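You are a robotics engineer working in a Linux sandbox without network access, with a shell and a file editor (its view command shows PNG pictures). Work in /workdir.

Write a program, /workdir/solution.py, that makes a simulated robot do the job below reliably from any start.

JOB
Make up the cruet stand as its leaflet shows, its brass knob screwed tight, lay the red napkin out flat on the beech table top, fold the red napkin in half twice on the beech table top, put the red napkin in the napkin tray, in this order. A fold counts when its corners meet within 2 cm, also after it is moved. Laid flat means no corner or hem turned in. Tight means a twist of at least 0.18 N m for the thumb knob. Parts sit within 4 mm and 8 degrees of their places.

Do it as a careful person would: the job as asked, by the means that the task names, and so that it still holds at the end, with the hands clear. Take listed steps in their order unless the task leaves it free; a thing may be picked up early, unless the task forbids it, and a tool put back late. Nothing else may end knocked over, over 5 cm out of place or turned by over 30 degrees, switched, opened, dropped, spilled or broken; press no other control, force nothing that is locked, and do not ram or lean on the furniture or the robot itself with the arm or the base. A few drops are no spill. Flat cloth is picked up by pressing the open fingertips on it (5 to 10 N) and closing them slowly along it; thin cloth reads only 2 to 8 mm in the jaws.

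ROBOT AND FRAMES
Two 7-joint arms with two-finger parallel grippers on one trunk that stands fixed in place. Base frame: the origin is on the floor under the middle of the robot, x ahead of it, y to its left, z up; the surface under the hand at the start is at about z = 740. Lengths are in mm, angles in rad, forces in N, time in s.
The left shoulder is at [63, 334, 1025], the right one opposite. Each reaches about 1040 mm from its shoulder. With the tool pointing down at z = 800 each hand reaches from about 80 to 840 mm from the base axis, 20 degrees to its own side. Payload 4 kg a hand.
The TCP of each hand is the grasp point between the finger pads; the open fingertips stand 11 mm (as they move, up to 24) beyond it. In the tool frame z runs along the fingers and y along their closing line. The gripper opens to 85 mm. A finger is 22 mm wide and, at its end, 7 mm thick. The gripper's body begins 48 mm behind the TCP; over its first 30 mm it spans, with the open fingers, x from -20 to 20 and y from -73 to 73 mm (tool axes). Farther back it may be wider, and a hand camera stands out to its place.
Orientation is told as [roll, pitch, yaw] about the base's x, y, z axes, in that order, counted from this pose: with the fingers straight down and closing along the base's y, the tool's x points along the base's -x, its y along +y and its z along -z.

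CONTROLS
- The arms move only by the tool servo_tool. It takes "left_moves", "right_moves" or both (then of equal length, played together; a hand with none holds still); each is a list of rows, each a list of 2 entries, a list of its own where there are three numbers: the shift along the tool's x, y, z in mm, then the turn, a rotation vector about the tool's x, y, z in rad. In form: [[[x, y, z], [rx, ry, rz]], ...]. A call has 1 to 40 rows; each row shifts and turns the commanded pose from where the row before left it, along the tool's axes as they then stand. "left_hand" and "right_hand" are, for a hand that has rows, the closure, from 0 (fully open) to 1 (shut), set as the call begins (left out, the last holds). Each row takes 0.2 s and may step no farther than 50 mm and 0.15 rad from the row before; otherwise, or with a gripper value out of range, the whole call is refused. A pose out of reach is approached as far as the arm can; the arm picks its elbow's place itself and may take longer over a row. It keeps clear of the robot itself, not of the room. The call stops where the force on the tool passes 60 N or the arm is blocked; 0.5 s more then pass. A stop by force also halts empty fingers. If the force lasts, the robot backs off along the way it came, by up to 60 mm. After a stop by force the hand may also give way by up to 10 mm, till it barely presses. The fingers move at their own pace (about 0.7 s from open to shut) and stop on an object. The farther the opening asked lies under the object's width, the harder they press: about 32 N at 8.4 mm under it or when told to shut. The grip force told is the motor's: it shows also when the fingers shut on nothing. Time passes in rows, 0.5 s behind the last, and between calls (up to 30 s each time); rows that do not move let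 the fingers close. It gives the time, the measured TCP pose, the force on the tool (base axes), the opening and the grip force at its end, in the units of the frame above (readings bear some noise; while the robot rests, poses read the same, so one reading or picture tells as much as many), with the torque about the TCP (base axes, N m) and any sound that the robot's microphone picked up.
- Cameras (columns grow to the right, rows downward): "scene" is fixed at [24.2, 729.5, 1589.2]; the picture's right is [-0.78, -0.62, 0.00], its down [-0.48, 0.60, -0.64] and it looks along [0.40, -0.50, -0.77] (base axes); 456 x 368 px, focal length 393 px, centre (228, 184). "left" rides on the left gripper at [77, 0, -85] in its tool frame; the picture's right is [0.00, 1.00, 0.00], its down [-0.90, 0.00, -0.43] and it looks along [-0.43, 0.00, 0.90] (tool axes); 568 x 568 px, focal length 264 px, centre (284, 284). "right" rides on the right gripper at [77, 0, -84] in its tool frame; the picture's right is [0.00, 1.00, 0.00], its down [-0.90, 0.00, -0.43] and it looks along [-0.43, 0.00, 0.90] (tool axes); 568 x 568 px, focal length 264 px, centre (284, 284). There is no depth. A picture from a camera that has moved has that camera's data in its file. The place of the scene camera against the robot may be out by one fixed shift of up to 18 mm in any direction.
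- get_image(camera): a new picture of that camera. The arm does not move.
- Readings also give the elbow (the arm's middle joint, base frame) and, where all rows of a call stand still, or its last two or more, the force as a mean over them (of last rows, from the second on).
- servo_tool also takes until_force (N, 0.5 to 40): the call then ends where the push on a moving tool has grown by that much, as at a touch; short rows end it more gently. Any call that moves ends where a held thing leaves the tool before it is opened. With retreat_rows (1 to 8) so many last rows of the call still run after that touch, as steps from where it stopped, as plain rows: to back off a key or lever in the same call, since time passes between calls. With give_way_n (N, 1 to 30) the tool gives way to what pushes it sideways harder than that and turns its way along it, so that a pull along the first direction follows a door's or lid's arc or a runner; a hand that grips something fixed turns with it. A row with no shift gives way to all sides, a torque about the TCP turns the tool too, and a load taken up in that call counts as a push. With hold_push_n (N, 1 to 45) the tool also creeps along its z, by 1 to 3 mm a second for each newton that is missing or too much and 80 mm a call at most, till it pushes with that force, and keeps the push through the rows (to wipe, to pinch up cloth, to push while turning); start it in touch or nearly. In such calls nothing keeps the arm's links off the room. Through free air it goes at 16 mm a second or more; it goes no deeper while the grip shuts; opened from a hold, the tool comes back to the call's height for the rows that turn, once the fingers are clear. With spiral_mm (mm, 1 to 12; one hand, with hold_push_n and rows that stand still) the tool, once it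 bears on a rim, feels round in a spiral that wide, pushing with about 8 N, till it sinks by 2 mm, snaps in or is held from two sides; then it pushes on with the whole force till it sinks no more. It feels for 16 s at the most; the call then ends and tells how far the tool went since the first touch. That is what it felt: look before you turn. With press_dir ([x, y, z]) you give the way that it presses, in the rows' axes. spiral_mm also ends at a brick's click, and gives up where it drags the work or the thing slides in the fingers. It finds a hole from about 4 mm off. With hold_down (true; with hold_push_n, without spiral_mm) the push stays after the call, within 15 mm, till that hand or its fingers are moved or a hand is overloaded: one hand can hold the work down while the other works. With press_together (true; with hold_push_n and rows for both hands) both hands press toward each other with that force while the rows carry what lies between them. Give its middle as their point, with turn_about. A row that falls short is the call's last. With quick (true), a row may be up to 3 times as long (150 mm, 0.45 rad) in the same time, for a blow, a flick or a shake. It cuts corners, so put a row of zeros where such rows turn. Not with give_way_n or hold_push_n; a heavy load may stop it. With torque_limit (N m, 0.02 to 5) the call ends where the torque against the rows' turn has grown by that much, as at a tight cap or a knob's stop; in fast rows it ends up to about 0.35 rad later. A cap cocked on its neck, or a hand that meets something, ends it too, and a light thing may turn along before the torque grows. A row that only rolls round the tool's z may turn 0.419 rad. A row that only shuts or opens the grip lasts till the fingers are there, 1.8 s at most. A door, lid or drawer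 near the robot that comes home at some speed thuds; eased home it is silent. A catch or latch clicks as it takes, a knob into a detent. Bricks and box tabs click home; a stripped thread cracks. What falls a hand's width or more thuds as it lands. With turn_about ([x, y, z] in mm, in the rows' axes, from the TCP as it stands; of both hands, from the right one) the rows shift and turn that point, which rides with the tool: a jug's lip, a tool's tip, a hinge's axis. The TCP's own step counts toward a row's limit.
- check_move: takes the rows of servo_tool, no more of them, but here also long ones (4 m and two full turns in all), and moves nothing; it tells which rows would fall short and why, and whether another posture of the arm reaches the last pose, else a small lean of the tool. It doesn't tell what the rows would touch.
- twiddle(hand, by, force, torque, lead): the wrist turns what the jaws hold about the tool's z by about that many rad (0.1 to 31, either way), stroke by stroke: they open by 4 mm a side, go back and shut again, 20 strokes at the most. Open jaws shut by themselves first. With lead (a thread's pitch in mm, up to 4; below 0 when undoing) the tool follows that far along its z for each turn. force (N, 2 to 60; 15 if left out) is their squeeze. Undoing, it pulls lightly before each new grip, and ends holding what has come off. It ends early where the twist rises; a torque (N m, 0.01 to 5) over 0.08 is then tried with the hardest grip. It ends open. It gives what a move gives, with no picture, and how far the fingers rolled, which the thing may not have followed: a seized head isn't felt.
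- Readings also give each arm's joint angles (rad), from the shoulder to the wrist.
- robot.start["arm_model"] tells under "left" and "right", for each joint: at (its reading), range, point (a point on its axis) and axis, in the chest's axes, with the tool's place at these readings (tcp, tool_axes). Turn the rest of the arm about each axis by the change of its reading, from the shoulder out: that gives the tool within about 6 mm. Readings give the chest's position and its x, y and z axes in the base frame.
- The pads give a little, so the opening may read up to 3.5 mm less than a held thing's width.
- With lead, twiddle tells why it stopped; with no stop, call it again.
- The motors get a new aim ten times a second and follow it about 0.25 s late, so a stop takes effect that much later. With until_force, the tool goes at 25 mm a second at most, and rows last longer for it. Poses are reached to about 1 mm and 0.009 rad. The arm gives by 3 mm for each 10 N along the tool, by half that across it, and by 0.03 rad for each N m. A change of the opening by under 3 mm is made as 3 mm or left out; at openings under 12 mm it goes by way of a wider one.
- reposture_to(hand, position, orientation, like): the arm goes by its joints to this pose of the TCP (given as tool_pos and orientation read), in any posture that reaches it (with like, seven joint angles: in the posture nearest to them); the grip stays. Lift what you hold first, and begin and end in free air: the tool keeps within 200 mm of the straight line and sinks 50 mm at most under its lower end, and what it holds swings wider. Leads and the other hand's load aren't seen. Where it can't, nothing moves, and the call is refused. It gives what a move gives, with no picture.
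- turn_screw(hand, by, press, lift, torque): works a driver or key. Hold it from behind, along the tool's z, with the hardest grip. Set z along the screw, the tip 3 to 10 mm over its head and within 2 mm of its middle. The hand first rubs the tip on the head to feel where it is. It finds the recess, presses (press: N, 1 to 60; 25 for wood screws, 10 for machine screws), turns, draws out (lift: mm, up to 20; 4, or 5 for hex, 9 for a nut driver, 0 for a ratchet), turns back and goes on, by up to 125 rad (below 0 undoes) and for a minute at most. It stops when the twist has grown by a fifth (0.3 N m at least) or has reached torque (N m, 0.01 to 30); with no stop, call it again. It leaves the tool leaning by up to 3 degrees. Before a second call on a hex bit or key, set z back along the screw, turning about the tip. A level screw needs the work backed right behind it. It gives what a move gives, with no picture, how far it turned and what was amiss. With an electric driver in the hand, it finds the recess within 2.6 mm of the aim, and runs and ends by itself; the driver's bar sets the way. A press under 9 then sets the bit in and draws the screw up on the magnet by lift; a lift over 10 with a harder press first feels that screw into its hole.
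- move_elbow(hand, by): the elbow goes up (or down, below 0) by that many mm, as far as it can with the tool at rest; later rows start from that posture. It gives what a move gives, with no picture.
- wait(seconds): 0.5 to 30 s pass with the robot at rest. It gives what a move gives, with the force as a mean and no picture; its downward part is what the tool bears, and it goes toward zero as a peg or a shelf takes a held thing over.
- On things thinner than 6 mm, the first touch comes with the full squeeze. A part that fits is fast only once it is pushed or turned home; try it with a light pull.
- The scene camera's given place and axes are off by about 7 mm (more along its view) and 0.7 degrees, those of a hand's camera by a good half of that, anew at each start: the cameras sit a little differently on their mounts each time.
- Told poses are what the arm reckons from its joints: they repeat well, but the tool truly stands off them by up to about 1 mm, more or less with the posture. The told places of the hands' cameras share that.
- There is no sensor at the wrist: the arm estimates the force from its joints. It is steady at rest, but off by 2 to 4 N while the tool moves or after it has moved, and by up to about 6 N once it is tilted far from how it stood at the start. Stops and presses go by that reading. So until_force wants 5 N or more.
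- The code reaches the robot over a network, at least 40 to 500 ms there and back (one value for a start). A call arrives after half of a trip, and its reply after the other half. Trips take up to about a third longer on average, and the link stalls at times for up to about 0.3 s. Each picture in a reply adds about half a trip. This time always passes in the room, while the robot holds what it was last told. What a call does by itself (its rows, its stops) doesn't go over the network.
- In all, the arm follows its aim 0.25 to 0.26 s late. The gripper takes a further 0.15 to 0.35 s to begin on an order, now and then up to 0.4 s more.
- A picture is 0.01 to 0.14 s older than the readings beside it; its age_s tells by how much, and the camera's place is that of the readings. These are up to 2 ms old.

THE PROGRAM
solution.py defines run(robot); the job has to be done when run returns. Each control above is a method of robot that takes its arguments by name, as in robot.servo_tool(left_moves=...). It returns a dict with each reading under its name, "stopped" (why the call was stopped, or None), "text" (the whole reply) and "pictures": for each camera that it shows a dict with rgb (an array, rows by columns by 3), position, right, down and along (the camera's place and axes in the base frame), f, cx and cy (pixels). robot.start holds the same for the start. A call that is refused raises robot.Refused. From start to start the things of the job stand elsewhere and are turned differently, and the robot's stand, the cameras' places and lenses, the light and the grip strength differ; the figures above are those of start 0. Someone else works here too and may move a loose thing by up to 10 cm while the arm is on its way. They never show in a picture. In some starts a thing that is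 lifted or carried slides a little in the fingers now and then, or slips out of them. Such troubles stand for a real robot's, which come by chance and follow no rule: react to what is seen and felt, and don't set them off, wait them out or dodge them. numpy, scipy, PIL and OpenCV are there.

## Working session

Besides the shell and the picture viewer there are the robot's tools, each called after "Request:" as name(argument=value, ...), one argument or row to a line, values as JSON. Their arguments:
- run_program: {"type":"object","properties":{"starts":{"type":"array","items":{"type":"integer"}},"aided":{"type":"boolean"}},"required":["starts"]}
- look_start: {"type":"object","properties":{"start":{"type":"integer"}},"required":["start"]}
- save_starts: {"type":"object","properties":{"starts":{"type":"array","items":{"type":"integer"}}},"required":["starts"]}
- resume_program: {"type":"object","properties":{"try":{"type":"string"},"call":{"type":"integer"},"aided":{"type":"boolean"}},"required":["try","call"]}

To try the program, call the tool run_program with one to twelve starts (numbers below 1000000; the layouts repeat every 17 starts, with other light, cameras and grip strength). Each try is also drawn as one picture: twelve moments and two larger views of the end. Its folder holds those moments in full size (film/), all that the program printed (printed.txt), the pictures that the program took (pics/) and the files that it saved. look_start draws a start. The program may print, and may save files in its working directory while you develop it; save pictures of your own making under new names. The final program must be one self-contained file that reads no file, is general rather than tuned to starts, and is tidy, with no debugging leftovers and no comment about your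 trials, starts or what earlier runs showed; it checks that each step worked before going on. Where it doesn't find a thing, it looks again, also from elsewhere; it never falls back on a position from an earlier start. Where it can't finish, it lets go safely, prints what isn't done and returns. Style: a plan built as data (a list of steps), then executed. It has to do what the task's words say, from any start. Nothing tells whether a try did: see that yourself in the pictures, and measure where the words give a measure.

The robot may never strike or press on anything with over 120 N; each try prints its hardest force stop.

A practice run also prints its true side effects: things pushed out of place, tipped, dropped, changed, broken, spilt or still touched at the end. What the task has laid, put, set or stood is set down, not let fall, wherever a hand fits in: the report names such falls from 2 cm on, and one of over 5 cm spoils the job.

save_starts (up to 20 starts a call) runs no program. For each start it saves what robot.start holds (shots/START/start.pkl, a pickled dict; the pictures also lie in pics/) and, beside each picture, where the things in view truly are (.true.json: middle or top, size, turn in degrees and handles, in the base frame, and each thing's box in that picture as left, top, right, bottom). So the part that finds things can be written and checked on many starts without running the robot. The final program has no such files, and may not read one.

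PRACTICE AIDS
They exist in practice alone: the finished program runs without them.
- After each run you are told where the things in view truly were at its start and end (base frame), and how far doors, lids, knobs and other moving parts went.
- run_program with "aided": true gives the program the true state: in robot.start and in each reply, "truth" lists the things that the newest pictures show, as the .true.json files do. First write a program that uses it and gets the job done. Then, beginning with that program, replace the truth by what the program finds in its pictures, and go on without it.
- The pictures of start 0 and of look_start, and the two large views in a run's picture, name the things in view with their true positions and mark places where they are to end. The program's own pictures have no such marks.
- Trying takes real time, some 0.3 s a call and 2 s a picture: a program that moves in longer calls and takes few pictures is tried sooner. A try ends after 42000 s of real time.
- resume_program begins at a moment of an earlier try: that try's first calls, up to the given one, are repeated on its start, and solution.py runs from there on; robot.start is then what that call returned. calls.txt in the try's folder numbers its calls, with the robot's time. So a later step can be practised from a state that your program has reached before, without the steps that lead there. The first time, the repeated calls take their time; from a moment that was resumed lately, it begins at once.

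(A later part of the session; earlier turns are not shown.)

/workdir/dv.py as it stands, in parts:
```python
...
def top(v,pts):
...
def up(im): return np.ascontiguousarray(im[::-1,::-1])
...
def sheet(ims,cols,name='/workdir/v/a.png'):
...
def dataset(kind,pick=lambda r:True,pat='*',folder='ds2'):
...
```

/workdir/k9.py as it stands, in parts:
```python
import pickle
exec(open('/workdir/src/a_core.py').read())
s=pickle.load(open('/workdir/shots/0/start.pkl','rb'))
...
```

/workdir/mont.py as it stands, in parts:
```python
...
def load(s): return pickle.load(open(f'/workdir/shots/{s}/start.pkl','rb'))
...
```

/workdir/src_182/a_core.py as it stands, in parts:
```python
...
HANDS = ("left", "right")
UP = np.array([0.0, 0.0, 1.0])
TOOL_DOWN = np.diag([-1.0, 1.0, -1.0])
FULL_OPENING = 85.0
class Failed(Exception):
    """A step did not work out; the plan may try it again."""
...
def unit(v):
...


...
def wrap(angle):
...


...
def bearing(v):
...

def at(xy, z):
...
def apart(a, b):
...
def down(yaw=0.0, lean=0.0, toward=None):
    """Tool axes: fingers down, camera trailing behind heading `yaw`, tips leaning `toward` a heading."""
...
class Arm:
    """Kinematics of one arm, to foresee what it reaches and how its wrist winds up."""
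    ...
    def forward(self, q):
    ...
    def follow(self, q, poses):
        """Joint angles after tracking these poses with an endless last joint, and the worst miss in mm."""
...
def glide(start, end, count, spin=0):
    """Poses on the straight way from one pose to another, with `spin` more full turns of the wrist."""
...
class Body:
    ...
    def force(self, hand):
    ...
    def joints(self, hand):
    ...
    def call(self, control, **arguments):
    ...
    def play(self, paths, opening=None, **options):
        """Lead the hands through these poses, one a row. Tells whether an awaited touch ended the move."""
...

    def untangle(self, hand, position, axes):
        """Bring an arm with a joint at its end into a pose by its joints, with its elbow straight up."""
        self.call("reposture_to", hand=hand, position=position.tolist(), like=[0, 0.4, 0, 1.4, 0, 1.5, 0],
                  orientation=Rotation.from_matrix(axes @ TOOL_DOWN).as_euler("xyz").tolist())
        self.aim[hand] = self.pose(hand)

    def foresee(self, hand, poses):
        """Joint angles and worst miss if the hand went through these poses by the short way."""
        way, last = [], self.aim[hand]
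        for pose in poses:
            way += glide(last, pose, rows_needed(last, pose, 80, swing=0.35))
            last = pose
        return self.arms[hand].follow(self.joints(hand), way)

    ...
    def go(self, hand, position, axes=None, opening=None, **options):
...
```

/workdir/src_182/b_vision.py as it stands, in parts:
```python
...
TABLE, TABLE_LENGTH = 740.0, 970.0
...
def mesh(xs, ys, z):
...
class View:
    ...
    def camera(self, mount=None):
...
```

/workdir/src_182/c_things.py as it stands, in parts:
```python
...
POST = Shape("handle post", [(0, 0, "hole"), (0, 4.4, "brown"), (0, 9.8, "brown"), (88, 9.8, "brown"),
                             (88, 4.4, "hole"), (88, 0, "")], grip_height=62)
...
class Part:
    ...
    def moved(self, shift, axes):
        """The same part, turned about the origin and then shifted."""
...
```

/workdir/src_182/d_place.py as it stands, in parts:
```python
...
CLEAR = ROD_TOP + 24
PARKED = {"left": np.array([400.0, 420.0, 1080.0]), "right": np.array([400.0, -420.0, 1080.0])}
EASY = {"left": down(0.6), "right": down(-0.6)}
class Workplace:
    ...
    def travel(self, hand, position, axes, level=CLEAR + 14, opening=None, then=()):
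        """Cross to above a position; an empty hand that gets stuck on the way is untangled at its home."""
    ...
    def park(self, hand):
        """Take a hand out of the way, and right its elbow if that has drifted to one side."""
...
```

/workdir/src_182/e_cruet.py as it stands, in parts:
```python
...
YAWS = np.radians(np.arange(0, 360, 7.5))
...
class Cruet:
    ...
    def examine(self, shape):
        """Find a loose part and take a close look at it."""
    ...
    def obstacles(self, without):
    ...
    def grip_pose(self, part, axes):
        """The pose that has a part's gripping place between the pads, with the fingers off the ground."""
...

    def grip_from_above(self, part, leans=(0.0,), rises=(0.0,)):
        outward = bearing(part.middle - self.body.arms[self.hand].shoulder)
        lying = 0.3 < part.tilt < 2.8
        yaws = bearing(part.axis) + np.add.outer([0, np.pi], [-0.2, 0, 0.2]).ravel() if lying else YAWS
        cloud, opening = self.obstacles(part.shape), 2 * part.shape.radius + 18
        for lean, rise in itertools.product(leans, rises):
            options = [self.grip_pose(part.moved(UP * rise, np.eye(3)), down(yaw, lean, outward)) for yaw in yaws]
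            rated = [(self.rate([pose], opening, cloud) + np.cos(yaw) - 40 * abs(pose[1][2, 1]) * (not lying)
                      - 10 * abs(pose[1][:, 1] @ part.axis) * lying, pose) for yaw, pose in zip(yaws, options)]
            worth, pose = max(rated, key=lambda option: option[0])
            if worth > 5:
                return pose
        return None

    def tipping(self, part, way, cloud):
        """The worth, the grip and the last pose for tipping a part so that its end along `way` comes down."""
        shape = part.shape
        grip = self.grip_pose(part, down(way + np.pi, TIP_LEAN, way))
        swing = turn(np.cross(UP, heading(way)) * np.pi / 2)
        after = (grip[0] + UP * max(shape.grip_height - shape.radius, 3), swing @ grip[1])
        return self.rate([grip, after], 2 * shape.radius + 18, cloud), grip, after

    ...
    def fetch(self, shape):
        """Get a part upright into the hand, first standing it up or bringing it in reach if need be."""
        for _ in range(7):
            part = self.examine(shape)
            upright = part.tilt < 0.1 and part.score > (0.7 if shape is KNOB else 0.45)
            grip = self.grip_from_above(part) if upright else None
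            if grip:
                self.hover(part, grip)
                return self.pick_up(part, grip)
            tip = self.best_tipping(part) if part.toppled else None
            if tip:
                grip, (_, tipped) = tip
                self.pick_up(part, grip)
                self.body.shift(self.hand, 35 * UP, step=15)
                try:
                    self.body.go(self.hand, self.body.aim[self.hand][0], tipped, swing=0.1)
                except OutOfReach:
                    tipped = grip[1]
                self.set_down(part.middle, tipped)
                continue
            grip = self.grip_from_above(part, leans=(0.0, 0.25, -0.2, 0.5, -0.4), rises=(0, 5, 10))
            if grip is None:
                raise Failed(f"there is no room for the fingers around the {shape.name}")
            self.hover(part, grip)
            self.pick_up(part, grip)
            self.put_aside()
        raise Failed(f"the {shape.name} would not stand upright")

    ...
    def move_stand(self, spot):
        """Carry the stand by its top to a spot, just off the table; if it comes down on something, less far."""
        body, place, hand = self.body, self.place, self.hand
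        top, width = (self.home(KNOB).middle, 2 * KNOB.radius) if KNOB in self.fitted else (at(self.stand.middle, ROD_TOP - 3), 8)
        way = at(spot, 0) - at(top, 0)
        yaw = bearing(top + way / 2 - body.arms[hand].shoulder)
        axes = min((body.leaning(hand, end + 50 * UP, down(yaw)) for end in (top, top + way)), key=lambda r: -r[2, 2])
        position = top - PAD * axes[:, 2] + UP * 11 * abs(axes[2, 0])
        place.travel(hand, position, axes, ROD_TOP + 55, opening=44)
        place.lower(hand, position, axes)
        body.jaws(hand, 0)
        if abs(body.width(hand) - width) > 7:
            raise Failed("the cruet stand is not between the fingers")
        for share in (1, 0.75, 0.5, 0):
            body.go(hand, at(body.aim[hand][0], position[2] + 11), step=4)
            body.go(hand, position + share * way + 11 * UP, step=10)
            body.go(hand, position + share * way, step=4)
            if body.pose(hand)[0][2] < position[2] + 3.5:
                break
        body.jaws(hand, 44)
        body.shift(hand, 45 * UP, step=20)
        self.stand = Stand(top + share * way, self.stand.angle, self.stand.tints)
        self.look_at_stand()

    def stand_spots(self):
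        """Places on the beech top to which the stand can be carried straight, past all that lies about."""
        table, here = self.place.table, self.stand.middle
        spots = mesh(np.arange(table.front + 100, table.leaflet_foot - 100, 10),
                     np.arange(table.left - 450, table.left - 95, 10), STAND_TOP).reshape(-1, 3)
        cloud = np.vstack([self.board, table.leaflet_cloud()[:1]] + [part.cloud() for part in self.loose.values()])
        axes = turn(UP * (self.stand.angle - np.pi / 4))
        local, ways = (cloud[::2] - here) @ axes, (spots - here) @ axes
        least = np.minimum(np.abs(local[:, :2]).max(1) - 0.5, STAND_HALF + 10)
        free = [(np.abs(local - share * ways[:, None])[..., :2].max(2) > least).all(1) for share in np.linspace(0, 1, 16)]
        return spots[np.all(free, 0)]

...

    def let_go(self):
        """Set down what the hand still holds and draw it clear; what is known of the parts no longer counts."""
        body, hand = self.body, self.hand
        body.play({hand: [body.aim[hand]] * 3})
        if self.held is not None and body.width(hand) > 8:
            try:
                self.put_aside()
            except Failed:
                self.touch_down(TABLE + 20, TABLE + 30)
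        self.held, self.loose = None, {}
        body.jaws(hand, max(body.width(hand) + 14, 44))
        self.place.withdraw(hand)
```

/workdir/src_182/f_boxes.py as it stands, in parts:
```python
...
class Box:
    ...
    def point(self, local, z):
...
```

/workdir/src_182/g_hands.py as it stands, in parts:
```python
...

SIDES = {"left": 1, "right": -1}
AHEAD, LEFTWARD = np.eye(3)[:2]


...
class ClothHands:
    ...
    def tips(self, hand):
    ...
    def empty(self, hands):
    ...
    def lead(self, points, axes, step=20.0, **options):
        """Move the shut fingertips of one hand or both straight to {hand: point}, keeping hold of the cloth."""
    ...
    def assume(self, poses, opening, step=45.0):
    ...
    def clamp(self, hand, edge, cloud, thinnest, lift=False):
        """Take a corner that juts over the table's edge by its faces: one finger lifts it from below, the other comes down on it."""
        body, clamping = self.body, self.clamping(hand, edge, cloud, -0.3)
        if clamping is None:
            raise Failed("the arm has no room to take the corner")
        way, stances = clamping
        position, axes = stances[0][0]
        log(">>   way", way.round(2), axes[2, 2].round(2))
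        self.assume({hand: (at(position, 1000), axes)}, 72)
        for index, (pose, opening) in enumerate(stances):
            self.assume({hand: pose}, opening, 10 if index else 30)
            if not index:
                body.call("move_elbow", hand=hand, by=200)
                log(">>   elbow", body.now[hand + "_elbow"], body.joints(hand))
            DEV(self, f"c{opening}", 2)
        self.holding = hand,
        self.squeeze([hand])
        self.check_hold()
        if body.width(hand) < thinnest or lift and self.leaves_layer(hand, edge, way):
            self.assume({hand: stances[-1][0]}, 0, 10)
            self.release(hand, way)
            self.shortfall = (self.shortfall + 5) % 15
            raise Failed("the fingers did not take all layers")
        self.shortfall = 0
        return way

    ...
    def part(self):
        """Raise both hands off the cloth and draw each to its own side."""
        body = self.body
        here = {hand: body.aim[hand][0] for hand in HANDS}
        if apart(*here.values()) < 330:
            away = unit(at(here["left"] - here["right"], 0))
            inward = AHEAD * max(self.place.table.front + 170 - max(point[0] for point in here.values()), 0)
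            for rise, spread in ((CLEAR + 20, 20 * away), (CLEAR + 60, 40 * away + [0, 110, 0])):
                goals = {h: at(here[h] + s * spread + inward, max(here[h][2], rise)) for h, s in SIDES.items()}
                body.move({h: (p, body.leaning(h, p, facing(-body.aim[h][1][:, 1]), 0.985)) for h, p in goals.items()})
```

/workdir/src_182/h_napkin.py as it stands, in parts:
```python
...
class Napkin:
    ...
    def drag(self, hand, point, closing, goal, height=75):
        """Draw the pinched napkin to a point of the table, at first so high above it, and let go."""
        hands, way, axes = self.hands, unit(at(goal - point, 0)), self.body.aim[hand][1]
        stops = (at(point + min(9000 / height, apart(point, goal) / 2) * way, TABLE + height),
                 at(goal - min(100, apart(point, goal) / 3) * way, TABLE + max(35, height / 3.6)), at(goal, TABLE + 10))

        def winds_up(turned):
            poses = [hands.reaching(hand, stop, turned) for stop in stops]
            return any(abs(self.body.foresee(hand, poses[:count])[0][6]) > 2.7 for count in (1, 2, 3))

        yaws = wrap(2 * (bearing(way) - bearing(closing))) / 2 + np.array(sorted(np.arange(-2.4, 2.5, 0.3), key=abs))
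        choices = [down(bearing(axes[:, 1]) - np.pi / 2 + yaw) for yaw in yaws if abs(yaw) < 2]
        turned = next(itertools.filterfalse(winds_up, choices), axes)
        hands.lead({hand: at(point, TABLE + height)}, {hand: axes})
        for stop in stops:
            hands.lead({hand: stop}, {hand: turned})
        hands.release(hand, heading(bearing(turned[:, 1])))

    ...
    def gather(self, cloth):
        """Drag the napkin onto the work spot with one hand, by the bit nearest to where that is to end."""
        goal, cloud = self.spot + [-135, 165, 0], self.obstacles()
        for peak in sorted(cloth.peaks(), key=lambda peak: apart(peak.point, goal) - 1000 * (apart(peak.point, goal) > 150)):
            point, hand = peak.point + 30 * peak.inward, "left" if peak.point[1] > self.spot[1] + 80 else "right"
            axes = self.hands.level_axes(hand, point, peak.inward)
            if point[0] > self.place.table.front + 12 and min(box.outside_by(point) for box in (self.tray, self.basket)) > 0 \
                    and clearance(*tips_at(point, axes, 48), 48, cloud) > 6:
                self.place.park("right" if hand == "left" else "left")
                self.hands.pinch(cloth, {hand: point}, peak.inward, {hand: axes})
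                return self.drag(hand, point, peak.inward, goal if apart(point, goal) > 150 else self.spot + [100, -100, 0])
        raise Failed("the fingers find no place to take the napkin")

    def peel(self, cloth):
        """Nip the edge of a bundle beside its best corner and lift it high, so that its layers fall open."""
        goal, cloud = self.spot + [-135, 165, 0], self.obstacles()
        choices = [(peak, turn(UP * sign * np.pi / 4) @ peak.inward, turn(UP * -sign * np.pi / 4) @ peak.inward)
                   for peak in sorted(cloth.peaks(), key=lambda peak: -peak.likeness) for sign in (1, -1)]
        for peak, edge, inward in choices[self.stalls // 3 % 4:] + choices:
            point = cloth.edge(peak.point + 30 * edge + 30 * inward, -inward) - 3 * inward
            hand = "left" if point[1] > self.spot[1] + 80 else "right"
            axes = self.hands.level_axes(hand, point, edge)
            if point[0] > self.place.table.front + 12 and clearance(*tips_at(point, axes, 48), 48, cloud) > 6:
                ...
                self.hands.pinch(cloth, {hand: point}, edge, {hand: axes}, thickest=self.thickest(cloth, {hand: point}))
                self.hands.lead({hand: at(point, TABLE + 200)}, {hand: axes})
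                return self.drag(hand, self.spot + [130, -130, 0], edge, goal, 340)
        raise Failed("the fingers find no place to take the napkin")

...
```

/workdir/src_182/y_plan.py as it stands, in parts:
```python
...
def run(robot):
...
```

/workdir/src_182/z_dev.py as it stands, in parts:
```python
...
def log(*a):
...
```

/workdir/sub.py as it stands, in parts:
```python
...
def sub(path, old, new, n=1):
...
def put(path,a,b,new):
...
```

View /workdir/v/a.png

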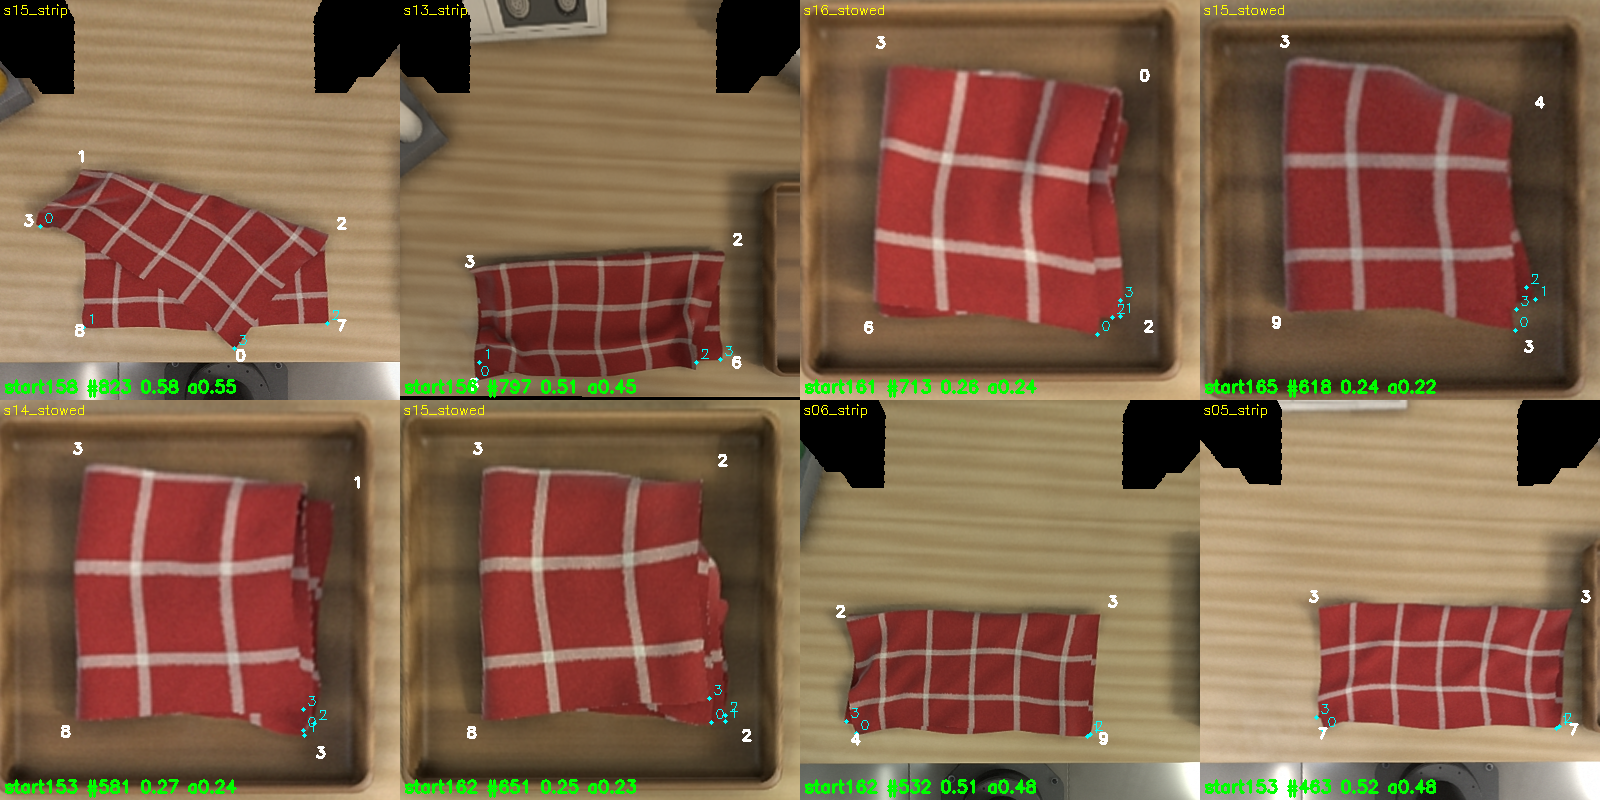

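```bash
cd /workdir && cat f3.py | head -30; timeout 100 python3 f3.py 180; timeout 100 python3 f3.py 182; cat f5.py; timeout 100 python3 f5.py 180
```

```text
import re,glob,sys,numpy as np,ast
rows=[]
for f in sorted(sum((glob.glob(f'/workdir/runs/{r}_*/log.txt') for r in sys.argv[1:]),[])):
    C=None;cur={};ear={};G=[]
    for l in open(f):
        m=re.search(r'pic \w+ (\[\[.*\]\])',l)
        if m: C=np.array(ast.literal_eval(m.group(1)))
        m=re.match(r'>>   ear (\w+) (\S+)',l)
        if m: ear[m.group(1)]=m.group(2)
        m=re.match(r'>>   goals (\[.*?\]) (\[.*?\])',l)
        if m: G=[np.array(ast.literal_eval(g)) for g in m.groups()]; CG=C
        m=re.match(r'>>   (pinched|taut\d+|laid|unpinched) +#(\d+).*tips (.*)',l)
        if m:
            t=ast.literal_eval(m.group(3)); cur[m.group(1)[:4]]=(C,[np.array(a[0],float) for a in t],[a[1] for a in t],m.group(1),m.group(2))
        if l.startswith('>> == fold1: True'):
            for h,s in((0,1),(1,-1)):
                Ct,T=cur['taut'][:2]; i=np.linalg.norm(Ct-T[h],axis=1).argmin(); Cl,Tl=cur['laid'][:2]; Cu=cur['unpi'][0]
                j=min((k for k in range(4) if k!=i),key=lambda k:np.linalg.norm(Cu[k]-Cu[i])); F=lambda d:'%3d %3d %2d'%(-d[0],s*d[1],d[2])
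                Cp,Tp=cur['pinc'][:2]
                rows.append((i%2,f.split('/')[3][-3:],cur['taut'][4],'LR'[h],f'c{i}',cur['taut'][3][4:],cur['taut'][2][h],'ear %4s'%ear.get(('left','right')[h]),'pin',F(Cp[i]-Tp[h]),'laid',F(Cl[i]-Tl[h]),'open',F(Cu[i]-Tl[h]),'seen',F(G[h]-CG[j])[:7],'moved',F(Cu[j]-CG[j])[:7],'ERR',F(Cu[i]-Cu[j])))
for r in sorted(rows): print(*r[1:])
137 402 L c0 229 1.9 ear None pin   8  13 -2 laid   6  13 -2 open   4  48  1 seen   0  -1 moved  -2   4 ERR  -3  -5  4
137 709 R c2 229 1.9 ear None pin  10  13 -1 laid  11  13 -2 open  13  45 -1 seen   1  -1 moved   2   0 ERR  -1  -2  3
139 384 L c0 229 2.2 ear None pin  11  14 -2 laid  10  16 -2 open  10  48  0 seen   1  -1 moved   0  -1 ERR   1   1  3
142 418 R c2 232 2.0 ear None pin  17  13 -2 laid  14  16 -2 open  16  47  1 seen   4   1 moved   9   0 ERR  -1   1  0
143 572 L c0 232 2.0 ear None pin   9  13 -2 laid  11  13 -2 open   9  46 -3 seen -19   0 moved  -4  -2 ERR -15   3 -6
144 365 L c0 230 2.1 ear None pin  10  15 -1 laid  12  16 -1 open   8  55 -3 seen   0   0 moved  -2   5 ERR   1   1  1
145 601 R c2 229 1.9 ear None pin   6  12 -1 laid   7  14 -1 open   3  54 -2 seen   2  -1 moved  -6   9 ERR   1  -3  0
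145 808 R c2 229 1.9 ear None pin   9  13 -2 laid   9  15 -1 open   6  53 -2 seen   2  -1 moved  -3   6 ERR   0  -2  1
147 546 L c0 229 1.9 ear None pin   8  13 -1 laid  10  16 -3 open   5  60 -3 seen   3   1 moved  -3  11 ERR   2   2  1
149 411 L c0 229 2.1 ear None pin  13  15 -2 laid  14  15 -3 open  12  49 -3 seen   1  -1 moved  -4  -2 ERR   6   3  0
150 462 R c2 231 2.1 ear None pin   9  16 -1 laid  10  14 -3 open  13  44 -1 seen   1  -1 moved   0   3 ERR   2  -6  2
151 532 R c2 230 2.1 ear None pin  16  13 -1 laid  16  11 -6 open  17  43 -4 seen   3   1 moved   0  -3 ERR   6   1  1
152 480 R c2 231 2.0 ear None pin   9  15 -1 laid   9  16 -2 open   6  47 -1 seen   0  -1 moved  -1   1 ERR  -4  -2  2
137 402 R c1 229 1.9 ear None pin  10  15 -1 laid  11  13 -2 open  15  45 -2 seen   2  -1 moved   4  -2 ERR  -3   0  1
137 709 L c3 229 1.9 ear None pin  11  15 -1 laid  13  15 -1 open  14  45  0 seen   2   0 moved   7   2 ERR  -5  -3  2
139 384 R c1 229 2.2 ear None pin  12  16 -1 laid  12  15 -1 open  15  44  0 seen  -4   1 moved  -1   3 ERR  -1  -4  2
142 418 L c1 232 2.0 ear None pin  13  14 -2 laid  13  14 -3 open  12  51 -1 seen   2  -1 moved  -4  11 ERR   4  -7  2
143 572 R c3 232 2.0 ear None pin  11  17 -1 laid  13  14 -3 open  17  45 -2 seen   2  -1 moved  19   2 ERR -16  -3  2
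144 365 R c1 230 2.1 ear None pin   9  16 -1 laid  11  15 -3 open  13  43 -3 seen   2   0 moved   0   0 ERR  -1  -6  1
145 601 L c3 229 1.6 ear None pin  15  18  0 laid  13  16  1 open  13  11  0 seen   0   0 moved   5   0 ERR  -8 -33  4
145 808 L c3 229 1.9 ear None pin  -8  20  6 laid -10  20  5 open  -5  39 11 seen  -1   0 moved   5  -2 ERR -25  -6 15
147 546 R c1 229 1.9 ear None pin   9  15 -1 laid  12  13 -3 open  15  41  2 seen   6   2 moved   1   0 ERR   3  -2  0
149 411 R c1 229 2.1 ear None pin  13  16 -1 laid  15  15 -1 open  18  50  0 seen  -2   0 moved   2  13 ERR  -1  -8  2
150 462 L c1 231 2.1 ear None pin  10  16 -2 laid  10  15 -2 open  11  43 -2 seen   0  -1 moved   1  10 ERR  -3 -13  2
151 532 L c3 230 2.1 ear None pin   4  15 -1 laid   4  15 -2 open   5  45  5 seen   1   0 moved   5   8 ERR -11  -9  8
152 480 L c1 231 2.0 ear None pin   9  16 -1 laid  11  14 -2 open  14  49 -2 seen   1   0 moved   6   6 ERR  -5  -3  1
153 432 L c0 229 1.9 ear None pin  26  -1 -1 laid  26   1 -1 open  24  34 -1 seen   1  -1 moved  -2  -2 ERR  14 -11  3
155 411 L c0 229 2.0 ear None pin  13  14 -2 laid  15  16 -1 open  14  47  0 seen   1  -2 moved  -3   2 ERR  11  -4  3
156 767 R c2 231 2.0 ear None pin   9  16 -2 laid   5  12 -4 open   6  14 -3 seen  -1   0 moved  -7   2 ERR   1 -34  1
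157 422 R c2 231 2.0 ear None pin   9  14 -2 laid   8  15 -2 open   7  59 -2 seen   0  -2 moved  -3   5 ERR  -1   5  1
157 649 R c0 230 2.0 ear None pin  13  15 -1 laid  13  17  0 open   9  60 -2 seen   0  -2 moved   0   9 ERR   1   2  1
158 791 L c0 231 2.0 ear None pin  11  16 -1 laid  11  16 -1 open   8  60 -3 seen   3   0 moved  -3  12 ERR   4   1  1
161 560 R c2 230 2.0 ear None pin  10  15 -1 laid   9  16  0 open  12  45  3 seen   0  -1 moved   0   3 ERR   0  -8  6
162 502 L c0 230 2.0 ear None pin   9  13 -3 laid  10  14 -3 open  14  37 -2 seen  12   2 moved  -1   9 ERR  15 -15  1
165 462 L c0 230 2.0 ear None pin   9  14 -2 laid   8  16 -2 open   5  52  0 seen   3  -1 moved   4  12 ERR  -4  -9  3
166 425 R c2 231 2.1 ear None pin  11  15 -1 laid  12  14 -3 open   8  55 -3 seen   1   0 moved  -3   3 ERR   2   6  1
153 432 R c1 229 1.9 ear None pin  12  15 -2 laid  13  14 -2 open  14  44  1 seen   2  -1 moved   2   0 ERR   0  -4  4
155 411 R c1 229 2.0 ear None pin  10  15 -2 laid  13  14 -2 open  15  47 -1 seen   2  -2 moved   4   3 ERR  -5  -2  2
156 767 L c1 231 2.0 ear None pin   3  14 -2 laid   2  15 -2 open   1  46 -2 seen   0  -1 moved  14   5 ERR -27  -5  1
157 422 L c1 231 2.0 ear None pin  11  14 -2 laid   9  14 -2 open  10  39 -2 seen   3   0 moved   2  -6 ERR  -4  -1  1
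157 649 L c3 230 2.0 ear None pin  12  15 -1 laid  15  14  1 open  20  33 -1 seen   7   1 moved   2  -5 ERR   7  -6  0
158 791 R c3 231 2.0 ear None pin  13  16  0 laid  14  15 -4 open  16  37  5 seen   1  -1 moved   0  -5 ERR   2  -4  9
161 560 L c1 230 2.0 ear None pin  10  15 -1 laid  11  15 -2 open  11  46  1 seen   6   1 moved   3   2 ERR   0  -2  4
162 502 R c1 230 2.0 ear None pin  11  14 -1 laid  12  15 -1 open  14  45 -2 seen   2   1 moved   0   4 ERR   2  -4  1
165 462 R c1 230 2.0 ear None pin  14  16 -1 laid  17  14 -1 open  20  45 -3 seen   7   1 moved   3   0 ERR   5   2  0
166 425 L c1 231 2.1 ear None pin  10  15 -2 laid  11  15 -2 open  16  44 -1 seen  10   0 moved  11   7 ERR  -2  -9  2
import re,glob,sys,ast,numpy as np
I=lambda v:' '.join(f'{x:3.0f}' for x in np.ravel(v))
print('start | held-tips@clamp | seen goal-true, first goal-true | tips-bottom @land | held-bottom @land | final inner, outer - bottom | bottom moved | pair b, pair t | w')
for f in sorted(sum((glob.glob(f'/workdir/runs/{r}*/log.txt') for r in sys.argv[1:]),[])):
    C=None;S={}
    for l in open(f):
        if m:=re.match(r'#\d+ +pic \w+ (\[\[.*\]\])',l): C=np.array(ast.literal_eval(m[1]))
        elif m:=re.match(r'>> +(clasped|landed) .*tips (.*)',l): S[m[1]]=(C,ast.literal_eval(m[2]))
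        elif l.startswith('>>   goal ['): S['g']=np.array([float(x) for x in re.findall(r'-?\d+\.?\d*(?:e[-+]\d+)?',l)]).reshape(2,3)
        elif re.match(r'>> (packet|strip) ',l) and 'landed' in S:
            C0,t0=S['clasped']; C1,t1=S['landed']; o=np.argsort(C0[:,1]); b=o[:2][np.argsort(C0[o[:2],2])]; t=o[2:][np.argsort(C1[o[2:],2])]; B=C1[b].mean(0)
            print(f.split('/')[3][-3:],I((C0[t].mean(0)-t0[0][0])[:2]),'|',I((S['g'][0]-B)[:2]),',',I((S['g'][1]-B)[:2]),'|',I((t1[0][0]-B)[:2]),'|',I((C1[t].mean(0)-B)[:2]),'|',I(C[t[0]]-C[b].mean(0)),',',I(C[t[1]]-C[b].mean(0)),'|',I((C[b].mean(0)-B)[:2]),'|',I((C1[b[1]]-C1[b[0]])[:2]),',',I((C1[t[1]]-C1[t[0]])[:2]),'|',t0[0][1],t0[1][1]); S={}
start | held-tips@clamp | seen goal-true, first goal-true | tips-bottom @land | held-bottom @land | final inner, outer - bottom | bottom moved | pair b, pair t | w
137  -6  13 |   0   1 ,  -2  -0 |   6  23 |   0  10 |   6 -11   0 ,   2 -11   0 |   0  -1 |   3   0 ,   3  -5 | 1.9 1.9
137   0  15 |   4  -0 ,   2  -5 |   9  22 |  10   9 |   6  -6   2 ,  -1  -2   6 |   0  -0 |  -4   4 ,  -4  -4 | 1.9 2.9
139  -4  18 |  -0  -1 ,  -0  -7 |   6  21 |   5   4 |   8 -10  -0 ,   9   2   4 |  -0  -0 |   1   2 ,   9   1 | 2.2 2.5
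142  -4  14 |   2  -0 ,   4  -3 |  10  26 |   4  12 |   0   2   2 ,   1  -0   2 |   0  -6 |  -5   0 ,   0  -6 | 2.0 3.6
143   4  16 |  -9  -2 ,  -7  -6 |  -4  22 |   0  11 |  -4   1   0 ,  16 -21   8 |   0   0 |  15   7 ,   7   1 | 1.7 2.0
144  -3  12 |   7  -5 ,  -7 -11 |  15  16 |  12   8 |   6  -6  18 ,  -3   6  12 |   0   0 | -10  11 ,   3   0 | 2.1 2.3
147  -2  16 |  -1   2 ,  -9  -6 |   9  26 |   8  12 |   4 -16   6 ,   4  -5  17 |   6  -7 |   6  -4 ,   7   0 | 1.9 8.9
149  -2  14 |   3  -3 ,   7 -14 |  10  20 |  10   8 |  -0  -4   4 ,  -8  10   6 |   0  -0 |  -3   6 ,   7   1 | 2.1 2.3
150  -4  12 |   2   0 ,  -1  -3 |   6  22 |   4  12 |  -3   6   2 ,   3   0   4 |   0  -0 |  -3   2 ,   3  -6 | 1.7 2.1
151 -12  10 | -12   2 ,  -7  -5 |  -6  22 | -12  12 | -20  10   5 ,  -3  -0  12 |  -4  -1 |   7   7 ,  12  -6 | 2.1 2.1
152  -5  13 |  -0   3 ,  -1   2 |   6  26 |   1  15 |   3   4   4 ,  -3   4  10 |  -0   0 |  -1  -1 ,  -5  -3 | 2.0 1.5
```

```bash
cd /workdir && cat sub.py && grep -n "PARKED\|EASY" src/*.py | cut -c1-140 && sed -n 150,260p src/c_things.py
```

```text
import os as _o
def sub(path, old, new, n=1):
    path=_o.path.join('/workdir',path)
    s=open(path).read(); assert s.count(old)>=1,(path,old); open(path,'w').write(s.replace(old,new,n))

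def between(path,a,b,new):
    path=_o.path.join('/workdir',path)
    s=open(path).read(); i=s.index(a); j=s.index(b,i) if b else len(s); open(path,'w').write(s[:i]+new+s[j:])

def put(path,a,b,new):
    s=open(path).read(); i=s.index(a); j=s.index(b,i) if b else len(s); open(path,'w').write(s[:i]+new+s[j:])
src/d_place.py:6:PARKED = {"left": np.array([400.0, 420.0, 1080.0]), "right": np.array([400.0, -420.0, 1080.0])}
src/d_place.py:7:EASY = {"left": down(0.6), "right": down(-0.6)}
src/d_place.py:30:            self.body.untangle(hand, at((here + PARKED[hand]) / 2, 1100), down(bearing(axes[:, 1]) - np.pi / 2))
src/d_place.py:67:        self.travel(hand, position, EASY[hand], CLEAR + 60, opening=FULL_OPENING)
src/d_place.py:71:        self.travel(hand, PARKED[hand], EASY[hand], opening=FULL_OPENING)
src/d_place.py:74:                self.body.untangle(hand, PARKED[hand], EASY[hand])
        return np.array(points), np.array(tangents)

    def half_height(self, tilt):
        """Height of the middle over the ground that the part rests on."""
        tilt = np.asarray(tilt)[..., None]
        return (self.profile[:, 1] * np.abs(np.sin(tilt)) - self.profile[:, 0] * np.cos(tilt)).max(-1)

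    def agreement(self, views, middles, swings, fine=False, alone=True):
        """How well the pictures show the part in each pose: its tints inside its outline and, if alone, not around."""
        places, normals, areas, tints = self.skins[fine]
        axes = turn(swings).transpose(0, 2, 1)
        points, normals = middles[:, None] + places @ axes, normals @ axes
        total, seen = np.zeros(len(middles)), np.zeros(len(middles))
        for view in views:
            rays = view.camera()[0] - points
            facing = (rays * normals).sum(2) / np.linalg.norm(rays, axis=2)
            pixels, weight = view.project(points), np.maximum(facing, 0) * areas
            shown = np.zeros_like(facing)
            for tint in set(tints) - {"mirror"}:
                shown[:, tints == tint] = pick(view.tint(tint), pixels[:, tints == tint])
            rim = np.maximum(0.35 - np.abs(facing), 0) * areas * (tints == self.tint) * alone
            spill = np.maximum(view.tint_at(self.tint, points + 0.4 * self.radius * normals), 0)
            total += (shown * weight).sum(1) / weight.sum(1) - 0.6 * (spill * rim).sum(1) / (rim.sum(1) + 1e-6)
            seen += (pick(view.clear(), pixels) * weight).sum(1) / weight.sum(1)
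        return total / np.maximum(seen, 0.8)


def bottle(name, tint, spout):
    body = [(0, 0, tint), (0, 15.5, tint), (2.6, 17.8, tint), (52, 17.8, tint), (62.2, 13.5, "mirror"),
            (71, 13.5, "steel"), (76.4, 9, "steel")]
    top = [(76.4, 2.5, "steel"), (88, 2, "steel"), (88, 0, "")] if spout else [(76.4, 0, "")]
    return Shape(name, body + top, grip_height=48)


POST = Shape("handle post", [(0, 0, "hole"), (0, 4.4, "brown"), (0, 9.8, "brown"), (88, 9.8, "brown"),
                             (88, 4.4, "hole"), (88, 0, "")], grip_height=62)
KNOB = Shape("thumb knob", [(0, 0, "hole"), (0, 4.2, "yellow"), (0, 12.2, "yellow"), (1, 13.2, "yellow"),
                            (18, 13.2, "yellow"), (21.2, 10.9, "yellow"), (21.2, 0, "")], grip_height=11)
BOTTLES = {shape: shape.tint for shape in (
    bottle("rice vinegar cruet", "green", True), bottle("sesame oil cruet", "yellow", True),
    bottle("pepper shaker", "black", False), bottle("salt shaker", "white", False))}
SHAPES = (*BOTTLES, POST, KNOB)


class Part:
    """A part where it was seen: its middle and the swing that takes the vertical into its axis."""

    def __init__(self, shape, middle, swing=(0, 0, 0), score=1.0):
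        self.shape, self.score = shape, score
        self.middle, self.swing = np.array(middle, float), np.array(swing, float)
        self.axis = turn(self.swing) @ UP
        self.tilt = float(np.arccos(np.clip(self.axis[2], -1, 1)))
        self.toppled, self.inverted = self.tilt > 1.1, self.tilt > 2.3
        self.foot = self.middle - self.axis * shape.height / 2

    def moved(self, shift, axes):
        """The same part, turned about the origin and then shifted."""
        return Part(self.shape, shift + axes @ self.middle, rotvec_of(axes @ turn(self.swing)), self.score)

    def shows_in(self, views, alone=False):
        return float(self.shape.agreement(views, self.middle[None], self.swing[None], True, alone)[0])

    def cloud(self):
        return self.middle + self.shape.skins[False][0] @ turn(self.swing).T


def climb(score, start, steps, rounds):
    """Pattern search for the best parameters; score takes many rows of them at once."""
    best, steps = np.array(start, float), np.array(steps, float)
    single = np.vstack([np.eye(len(best)), -np.eye(len(best))])
    pairs = [a + b for a, b in itertools.combinations(single, 2) if np.any(a + b)]
    ways = np.vstack([np.zeros(len(best)), single, *pairs])
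    for _ in range(rounds):
        for _ in range(6):
            scores = score(best + ways * steps)
            best = best + ways[scores.argmax()] * steps
            if scores.argmax() == 0:
                break
        steps /= 2
    return best, float(scores.max())


def resting(shape, poses, ground, tilt):
    """Middles and swings for rows of (x, y, heading), on level ground with the axis at this tilt."""
    middles = np.c_[poses[:, :2], np.full(len(poses), ground + shape.half_height(tilt))]
    angles = poses[:, -1] if 0 < tilt < np.pi else np.zeros(len(poses))
    return middles, tilt * np.c_[-np.sin(angles), np.cos(angles), 0 * angles]


def fit_resting(views, shape, near, ground, tilt, reach=16.0, fine=False):
    """The best pose of a part that stands or lies on level ground near a place."""
    lying = 0 < tilt < np.pi
    offsets = np.linspace(-reach, reach, 5)
    poses = np.array(list(itertools.product(near[0] + offsets, near[1] + offsets,
                                            np.arange(12) * np.pi / 6 if lying else [0])))
    start = poses[shape.agreement(views, *resting(shape, poses, ground, tilt)).argmax()]
    count = 3 if lying else 2
    best, score = climb(lambda rows: shape.agreement(views, *resting(shape, rows, ground, tilt), fine),
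                        start[:count], [reach / 4, reach / 4, 0.25][:count], 5 if fine else 3)
    middles, swings = resting(shape, best[None], ground, tilt)
    return Part(shape, middles[0], swings[0], score)


def fit_outline(views, part, frame, spread, reaches=(6, 3, 2)):
    """Lay a part's outline on the pictures' edges; `spread` is how far it may shift along and tip about `frame`."""
    axes, outlines = turn(part.swing), []
    for view in views:
        points, tangents = part.shape.outline((view.camera()[0] - part.middle) @ axes)
        shown = view.sees(part.middle + points @ axes.T) > 0.9
        outlines.append((view, points[shown] @ axes.T, tangents[shown] @ axes.T))
```

```bash
cd /workdir && python3 - <<'E'
exec(open('/workdir/sub.py').read())
put('src/a_core.py','    def untangle(','    def foresee(','''    def untangle(self, hand, position, axes):
        """Bring an arm into a pose by its joints, with its elbow straight up."""
        arm, neutral = self.arms[hand], np.array([0, 0.6, 0, 1.2, 0, 1.35, 0])
        like, _ = arm.follow(neutral, glide(arm.forward(neutral)[:2], (position, axes), 12))
        self.call("reposture_to", hand=hand, position=position.tolist(), like=np.clip(wrap(like), -3, 3).tolist(),
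                  orientation=Rotation.from_matrix(axes @ TOOL_DOWN).as_euler("xyz").tolist())
        self.aim[hand] = self.pose(hand)

''')
sub('src/d_place.py','PARKED = {"left": np.array([400.0, 420.0, 1080.0]), "right": np.array([400.0, -420.0, 1080.0])}',
 'PARKED = {"left": (at([480, 420], 1080), down(np.pi)), "right": (at([480, -400], 1080), down(-1.2))}')
sub('src/d_place.py','at((here + PARKED[hand]) / 2, 1100)','at((here + 3 * PARKED[hand][0]) / 4, 1100)')
put('src/d_place.py','        self.travel(hand, PARKED[hand], EASY',None,'''        self.travel(hand, *PARKED[hand], opening=FULL_OPENING)
        if abs(self.body.joints(hand)[2]) > 0.8:
            with contextlib.suppress(Failed):
                self.body.untangle(hand, *PARKED[hand])
''')
# stand
sub('src/e_cruet.py','''            body.go(hand, position + share * way, step=4)
            if body.pose(hand)[0][2] < position[2] + 3.5:
                break
''','''            if self.lower_stand(position + share * way):
                break
''')
sub('src/e_cruet.py','    def stand_spots(self):','''    def lower_stand(self, position):
        """Lower the hand till the stand bears; tells whether it got down to the table."""
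        for _ in range(5):
            self.body.go(self.hand, position - UP, step=4)
            if self.body.pose(self.hand)[0][2] < position[2] + 2.5:
                return True
            if self.body.force(self.hand)[2] > -3:
                break
        return False

    def stand_spots(self):''')
# lying parts
put('src/e_cruet.py','    def grip_from_above(','            rated = [','''    def grip_from_above(self, part, leans=(0.0,), shifts=(0.0,)):
        outward = bearing(part.middle - self.body.arms[self.hand].shoulder)
        lying = 0.3 < part.tilt < 2.8
        yaws = bearing(part.axis) + np.add.outer([0, np.pi], [-0.2, 0, 0.2]).ravel() if lying else YAWS
        cloud, opening = self.obstacles(part.shape), 2 * part.shape.radius + 18
        for lean, shift in itertools.product(leans, shifts):
            options = [self.grip_pose(part.moved(shift, np.eye(3)), down(yaw, lean, outward)) for yaw in yaws]
''')
sub('src/e_cruet.py','    def tipping(self, part, way, cloud):','''    def any_grip(self, part):
        """A grip that will do to move a part, however awkward: leaned, or off its usual place."""
        shifts = np.outer((0, 14, -18, -36, -50), part.axis) if part.shape is POST and part.toppled else np.outer((0, 5, 10), UP)
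        return self.grip_from_above(part, (0.0, 0.25, -0.2, 0.5, -0.4), shifts)

    def tipping(self, part, way, cloud):''')
sub('src/e_cruet.py','''            grip = self.grip_from_above(part, leans=(0.0, 0.25, -0.2, 0.5, -0.4), rises=(0, 5, 10))
            if grip is None:
''','''            grip = self.any_grip(part)
            neighbours = [other for other in self.loose.values() if 0 < apart(other.middle, part.middle) < 100]
            if grip is None and neighbours:
                part = self.examine(min(neighbours, key=lambda other: apart(other.middle, part.middle)).shape)
                grip = self.any_grip(part)
            if grip is None:
''')
# drag
sub('src/h_napkin.py','''        hands.lead({hand: at(point, TABLE + height)}, {hand: axes})
        for stop in stops:''','''        hands.lead({hand: at(hands.tips(hand), TABLE + min(height, 200))}, {hand: axes})
        for stop in stops:''')
sub('src/h_napkin.py','''                self.hands.lead({hand: at(point, TABLE + 200)}, {hand: axes})
''','')
# let go
put('src/h_napkin.py','    def let_go(self):',None,'''    def put_down(self):
        """Bring what the hands still hold down onto the table."""
        hands = self.hands
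        hands.holding = tuple(hand for hand in hands.holding if not hands.empty([hand]))
        here = {hand: hands.tips(hand) for hand in hands.holding}
        axes, height = {h: self.body.aim[h][1] for h in here}, max((point[2] - TABLE for point in here.values()), default=0)
        if len(here) == 1 and height > 150:
            hand, = here
            hands.part()
            self.place.park(OTHER[hand])
            self.drag(hand, self.spot + [130, -130, 0], axes[hand][:, 1], self.spot + [-135, 165, 0], 340)
        elif here:
            hands.holding, middle = (), sum(here.values()) / len(here)
            inward = middle + AHEAD * max(self.place.table.front + 40 - min(point[0] for point in here.values()), 0)
            high, low = ((self.spot + 90 * AHEAD, height), (self.spot - 120 * AHEAD, 20)), ((inward, height + 10), (inward, 20))
            for goal, level in high if height > 150 else low:
                hands.lead({h: at(p - middle + goal, TABLE + level) for h, p in here.items()}, axes)

    def let_go(self):
        """Put the napkin down and draw the hands clear, even if a part of that fails."""
        body, hands = self.body, self.hands
        for action in (lambda: body.play({hand: [body.aim[hand]] * 3 for hand in HANDS}), self.put_down,
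                       lambda: hands.assume(dict(body.aim), 50), lambda: hands.rise(HANDS, 60), hands.part,
                       *(functools.partial(self.place.withdraw, hand) for hand in HANDS)):
            with contextlib.suppress(Failed):
                action()
        hands.holding = ()
''')
sub('src/h_napkin.py','self.place.park("right" if hand == "left" else "left")','self.place.park(OTHER[hand])',9)
sub('src/h_napkin.py','place.park("right" if hand == "left" else "left")','place.park(OTHER[hand])',9)
sub('src/g_hands.py','SIDES = {"left": 1, "right": -1}\n','SIDES = {"left": 1, "right": -1}\nOTHER = {"left": "right", "right": "left"}\n')
put('src/g_hands.py','        if apart(*here.values()) < 330:','                goals = ','''        gap = apart(*here.values())
        if gap < 330:
            away = unit(at(here["left"] - here["right"], 0)) * max(20, 100 - gap / 2)
            inward = AHEAD * max(self.place.table.front + 170 - max(point[0] for point in here.values()), 0)
            for rise, spread in ((CLEAR + 20, away), (CLEAR + 60, away + 20 * unit(away) + 110 * LEFTWARD)):
''')
sub('src/g_hands.py','''                log(">>   elbow", body.now[hand + "_elbow"], body.joints(hand))
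''','''                log(">>   elbow", body.now[hand + "_elbow"], body.joints(hand))
                if body.joints(hand)[1] < 0:
                    raise Failed("the arm's shoulder has turned over")
''')
E
cat ds2.py; timeout 280 python3 ds2.py 182; timeout 200 python3 - <<'E'
exec(open('/workdir/dv.py').read())
for k in ('c_packet','c_strip','c_tray_top','packet','strip','jut','stowed'):
    print(k,sum(1 for f in glob.glob('/workdir/ds2/*.pkl') for r in pickle.load(open(f,'rb'))[1] if r['kind']==k))
st=pickle.load(open('/workdir/shots/0/start.pkl','rb'))
for h in HANDS:
    arm=Arm(st['arm_model'][h],np.array(st['chest position'])); neutral=np.array([0, 0.6, 0, 1.2, 0, 1.35, 0])
    for pose in (PARKED[h],(at([480,SIDES[h]*300],1100),down(0)),(at([500,SIDES[h]*350],1100),down(2))):
        print(h,[np.round(x,2) for x in arm.follow(neutral, glide(arm.forward(neutral)[:2], pose, 12))])
E
```

```text
"""collect tagged close-ups and overview looks of strips/packets into ds2/"""
import glob,pickle,sys,re,os
os.makedirs('/workdir/ds2',exist_ok=True)
for d in sorted(sum((glob.glob(f'/workdir/runs/{r}_*') for r in sys.argv[1:]),[])):
    if not os.path.exists(d+'/state.pkl'): continue
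    L=open(d+'/log.txt').read(); kinds={int(n):k for k,n in re.findall(r'>> (strip|packet|jut|stowed) call (\d+)',L)}; rs=[]
    with open(d+'/data.pkl','rb') as f:
        while True:
            try: r=pickle.load(f)
            except EOFError: break
            if r['cam']!='scene' and (r['tag'] or r['n'] in kinds): r['kind']=('c_'+r['tag']) if r['tag'] else kinds[r['n']]; r['run']=d.split('/')[-1]; rs.append(r)
    pickle.dump((pickle.load(open(d+'/state.pkl','rb')),rs),open('/workdir/ds2/'+d.split('/')[-1]+'.pkl','wb'))
c_packet 30
c_strip 88
c_tray_top 18
packet 16
strip 43
jut 119
stowed 13
left [array([-0.19,  0.28,  0.03,  1.42, -0.01,  1.44,  0.22]), np.float64(0.28)]
left [array([ 0.55,  0.28,  0.68,  1.4 , -0.18,  1.52, -3.03]), np.float64(0.68)]
left [array([-0.22,  0.32, -0.25,  1.31,  0.08,  1.52,  1.12]), np.float64(0.25)]
right [array([-0.46,  0.3 , -0.42,  1.41,  0.12,  1.45,  1.99]), np.float64(0.48)]
right [array([-0.44,  0.34, -0.75,  1.37,  0.23,  1.52,  2.85]), np.float64(0.63)]
right [array([ 0.12,  0.3 ,  0.25,  1.33, -0.07,  1.52, -1.02]), np.float64(0.23)]
```

```bash
cd /workdir && python3 - <<'E'
exec(open('/workdir/sub.py').read())
sub('src/a_core.py','''        arm, neutral = self.arms[hand], np.array([0, 0.6, 0, 1.2, 0, 1.35, 0])
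        like, _ = arm.follow(neutral, glide(arm.forward(neutral)[:2], (position, axes), 12))
''','''        arm, like = self.arms[hand], np.array([0, 0.6, 0, 1.2, 0, 1.35, 0])
        for _ in range(4):
            like[[2, 4]] = 0
            like, _ = arm.follow(like, glide(arm.forward(like)[:2], (position, axes), 12))
''')
E
cat > vv.py <<'E'
exec(open('/workdir/dv.py').read())
def spread(C): return int(max(np.linalg.norm(p-q) for p in C for q in C))
def tile(v,c,z,half=60,n=260,C=None,txt='',marks=()):
    g=(np.arange(n)-(n-1)/2)*half*2/n; im=top(v,mesh(c[0]-g,c[1]-g,z)).copy(); cam=v.camera()[0]
    im=np.clip(im*1.35,0,255).astype(np.uint8)
    uv=lambda k:(int(n/2+(c[1]-k[1])*n/2/half),int(n/2+(c[0]-k[0])*n/2/half))
    for k in (v.C if C is None else C):
        k=cam+(k-cam)*(z-cam[2])/(k[2]-cam[2]); cv2.circle(im,uv(k),2,(0,255,255),-1)
    for k,col in zip(marks,((0,255,0),(255,255,0),(255,0,255))): cv2.drawMarker(im,uv(k),col,cv2.MARKER_CROSS,9,1)
    cv2.putText(im,txt,(3,14),0,.5,(255,255,0),1); return im
E
timeout 250 python3 - <<'E'
exec(open('/workdir/vv.py').read())
T=[]
for kind,z in (('c_packet',744),('c_tray_top',749)):
    V=list(dataset(kind))
    for a,b in zip(V[::2],V[1::2]):
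        c=a.C.mean(0)+[25,25,0]; T.append((spread(a.C),[tile(v,c,z,n=240,txt=f'{v.run[-3:]} {spread(v.C)} {spread(v.C*[1,1,0])}') for v in (a,b)]))
T.sort(key=lambda t:t[0]); sheet([i for t in T for i in t[1]],8)
E
```

```text
(no output)
```

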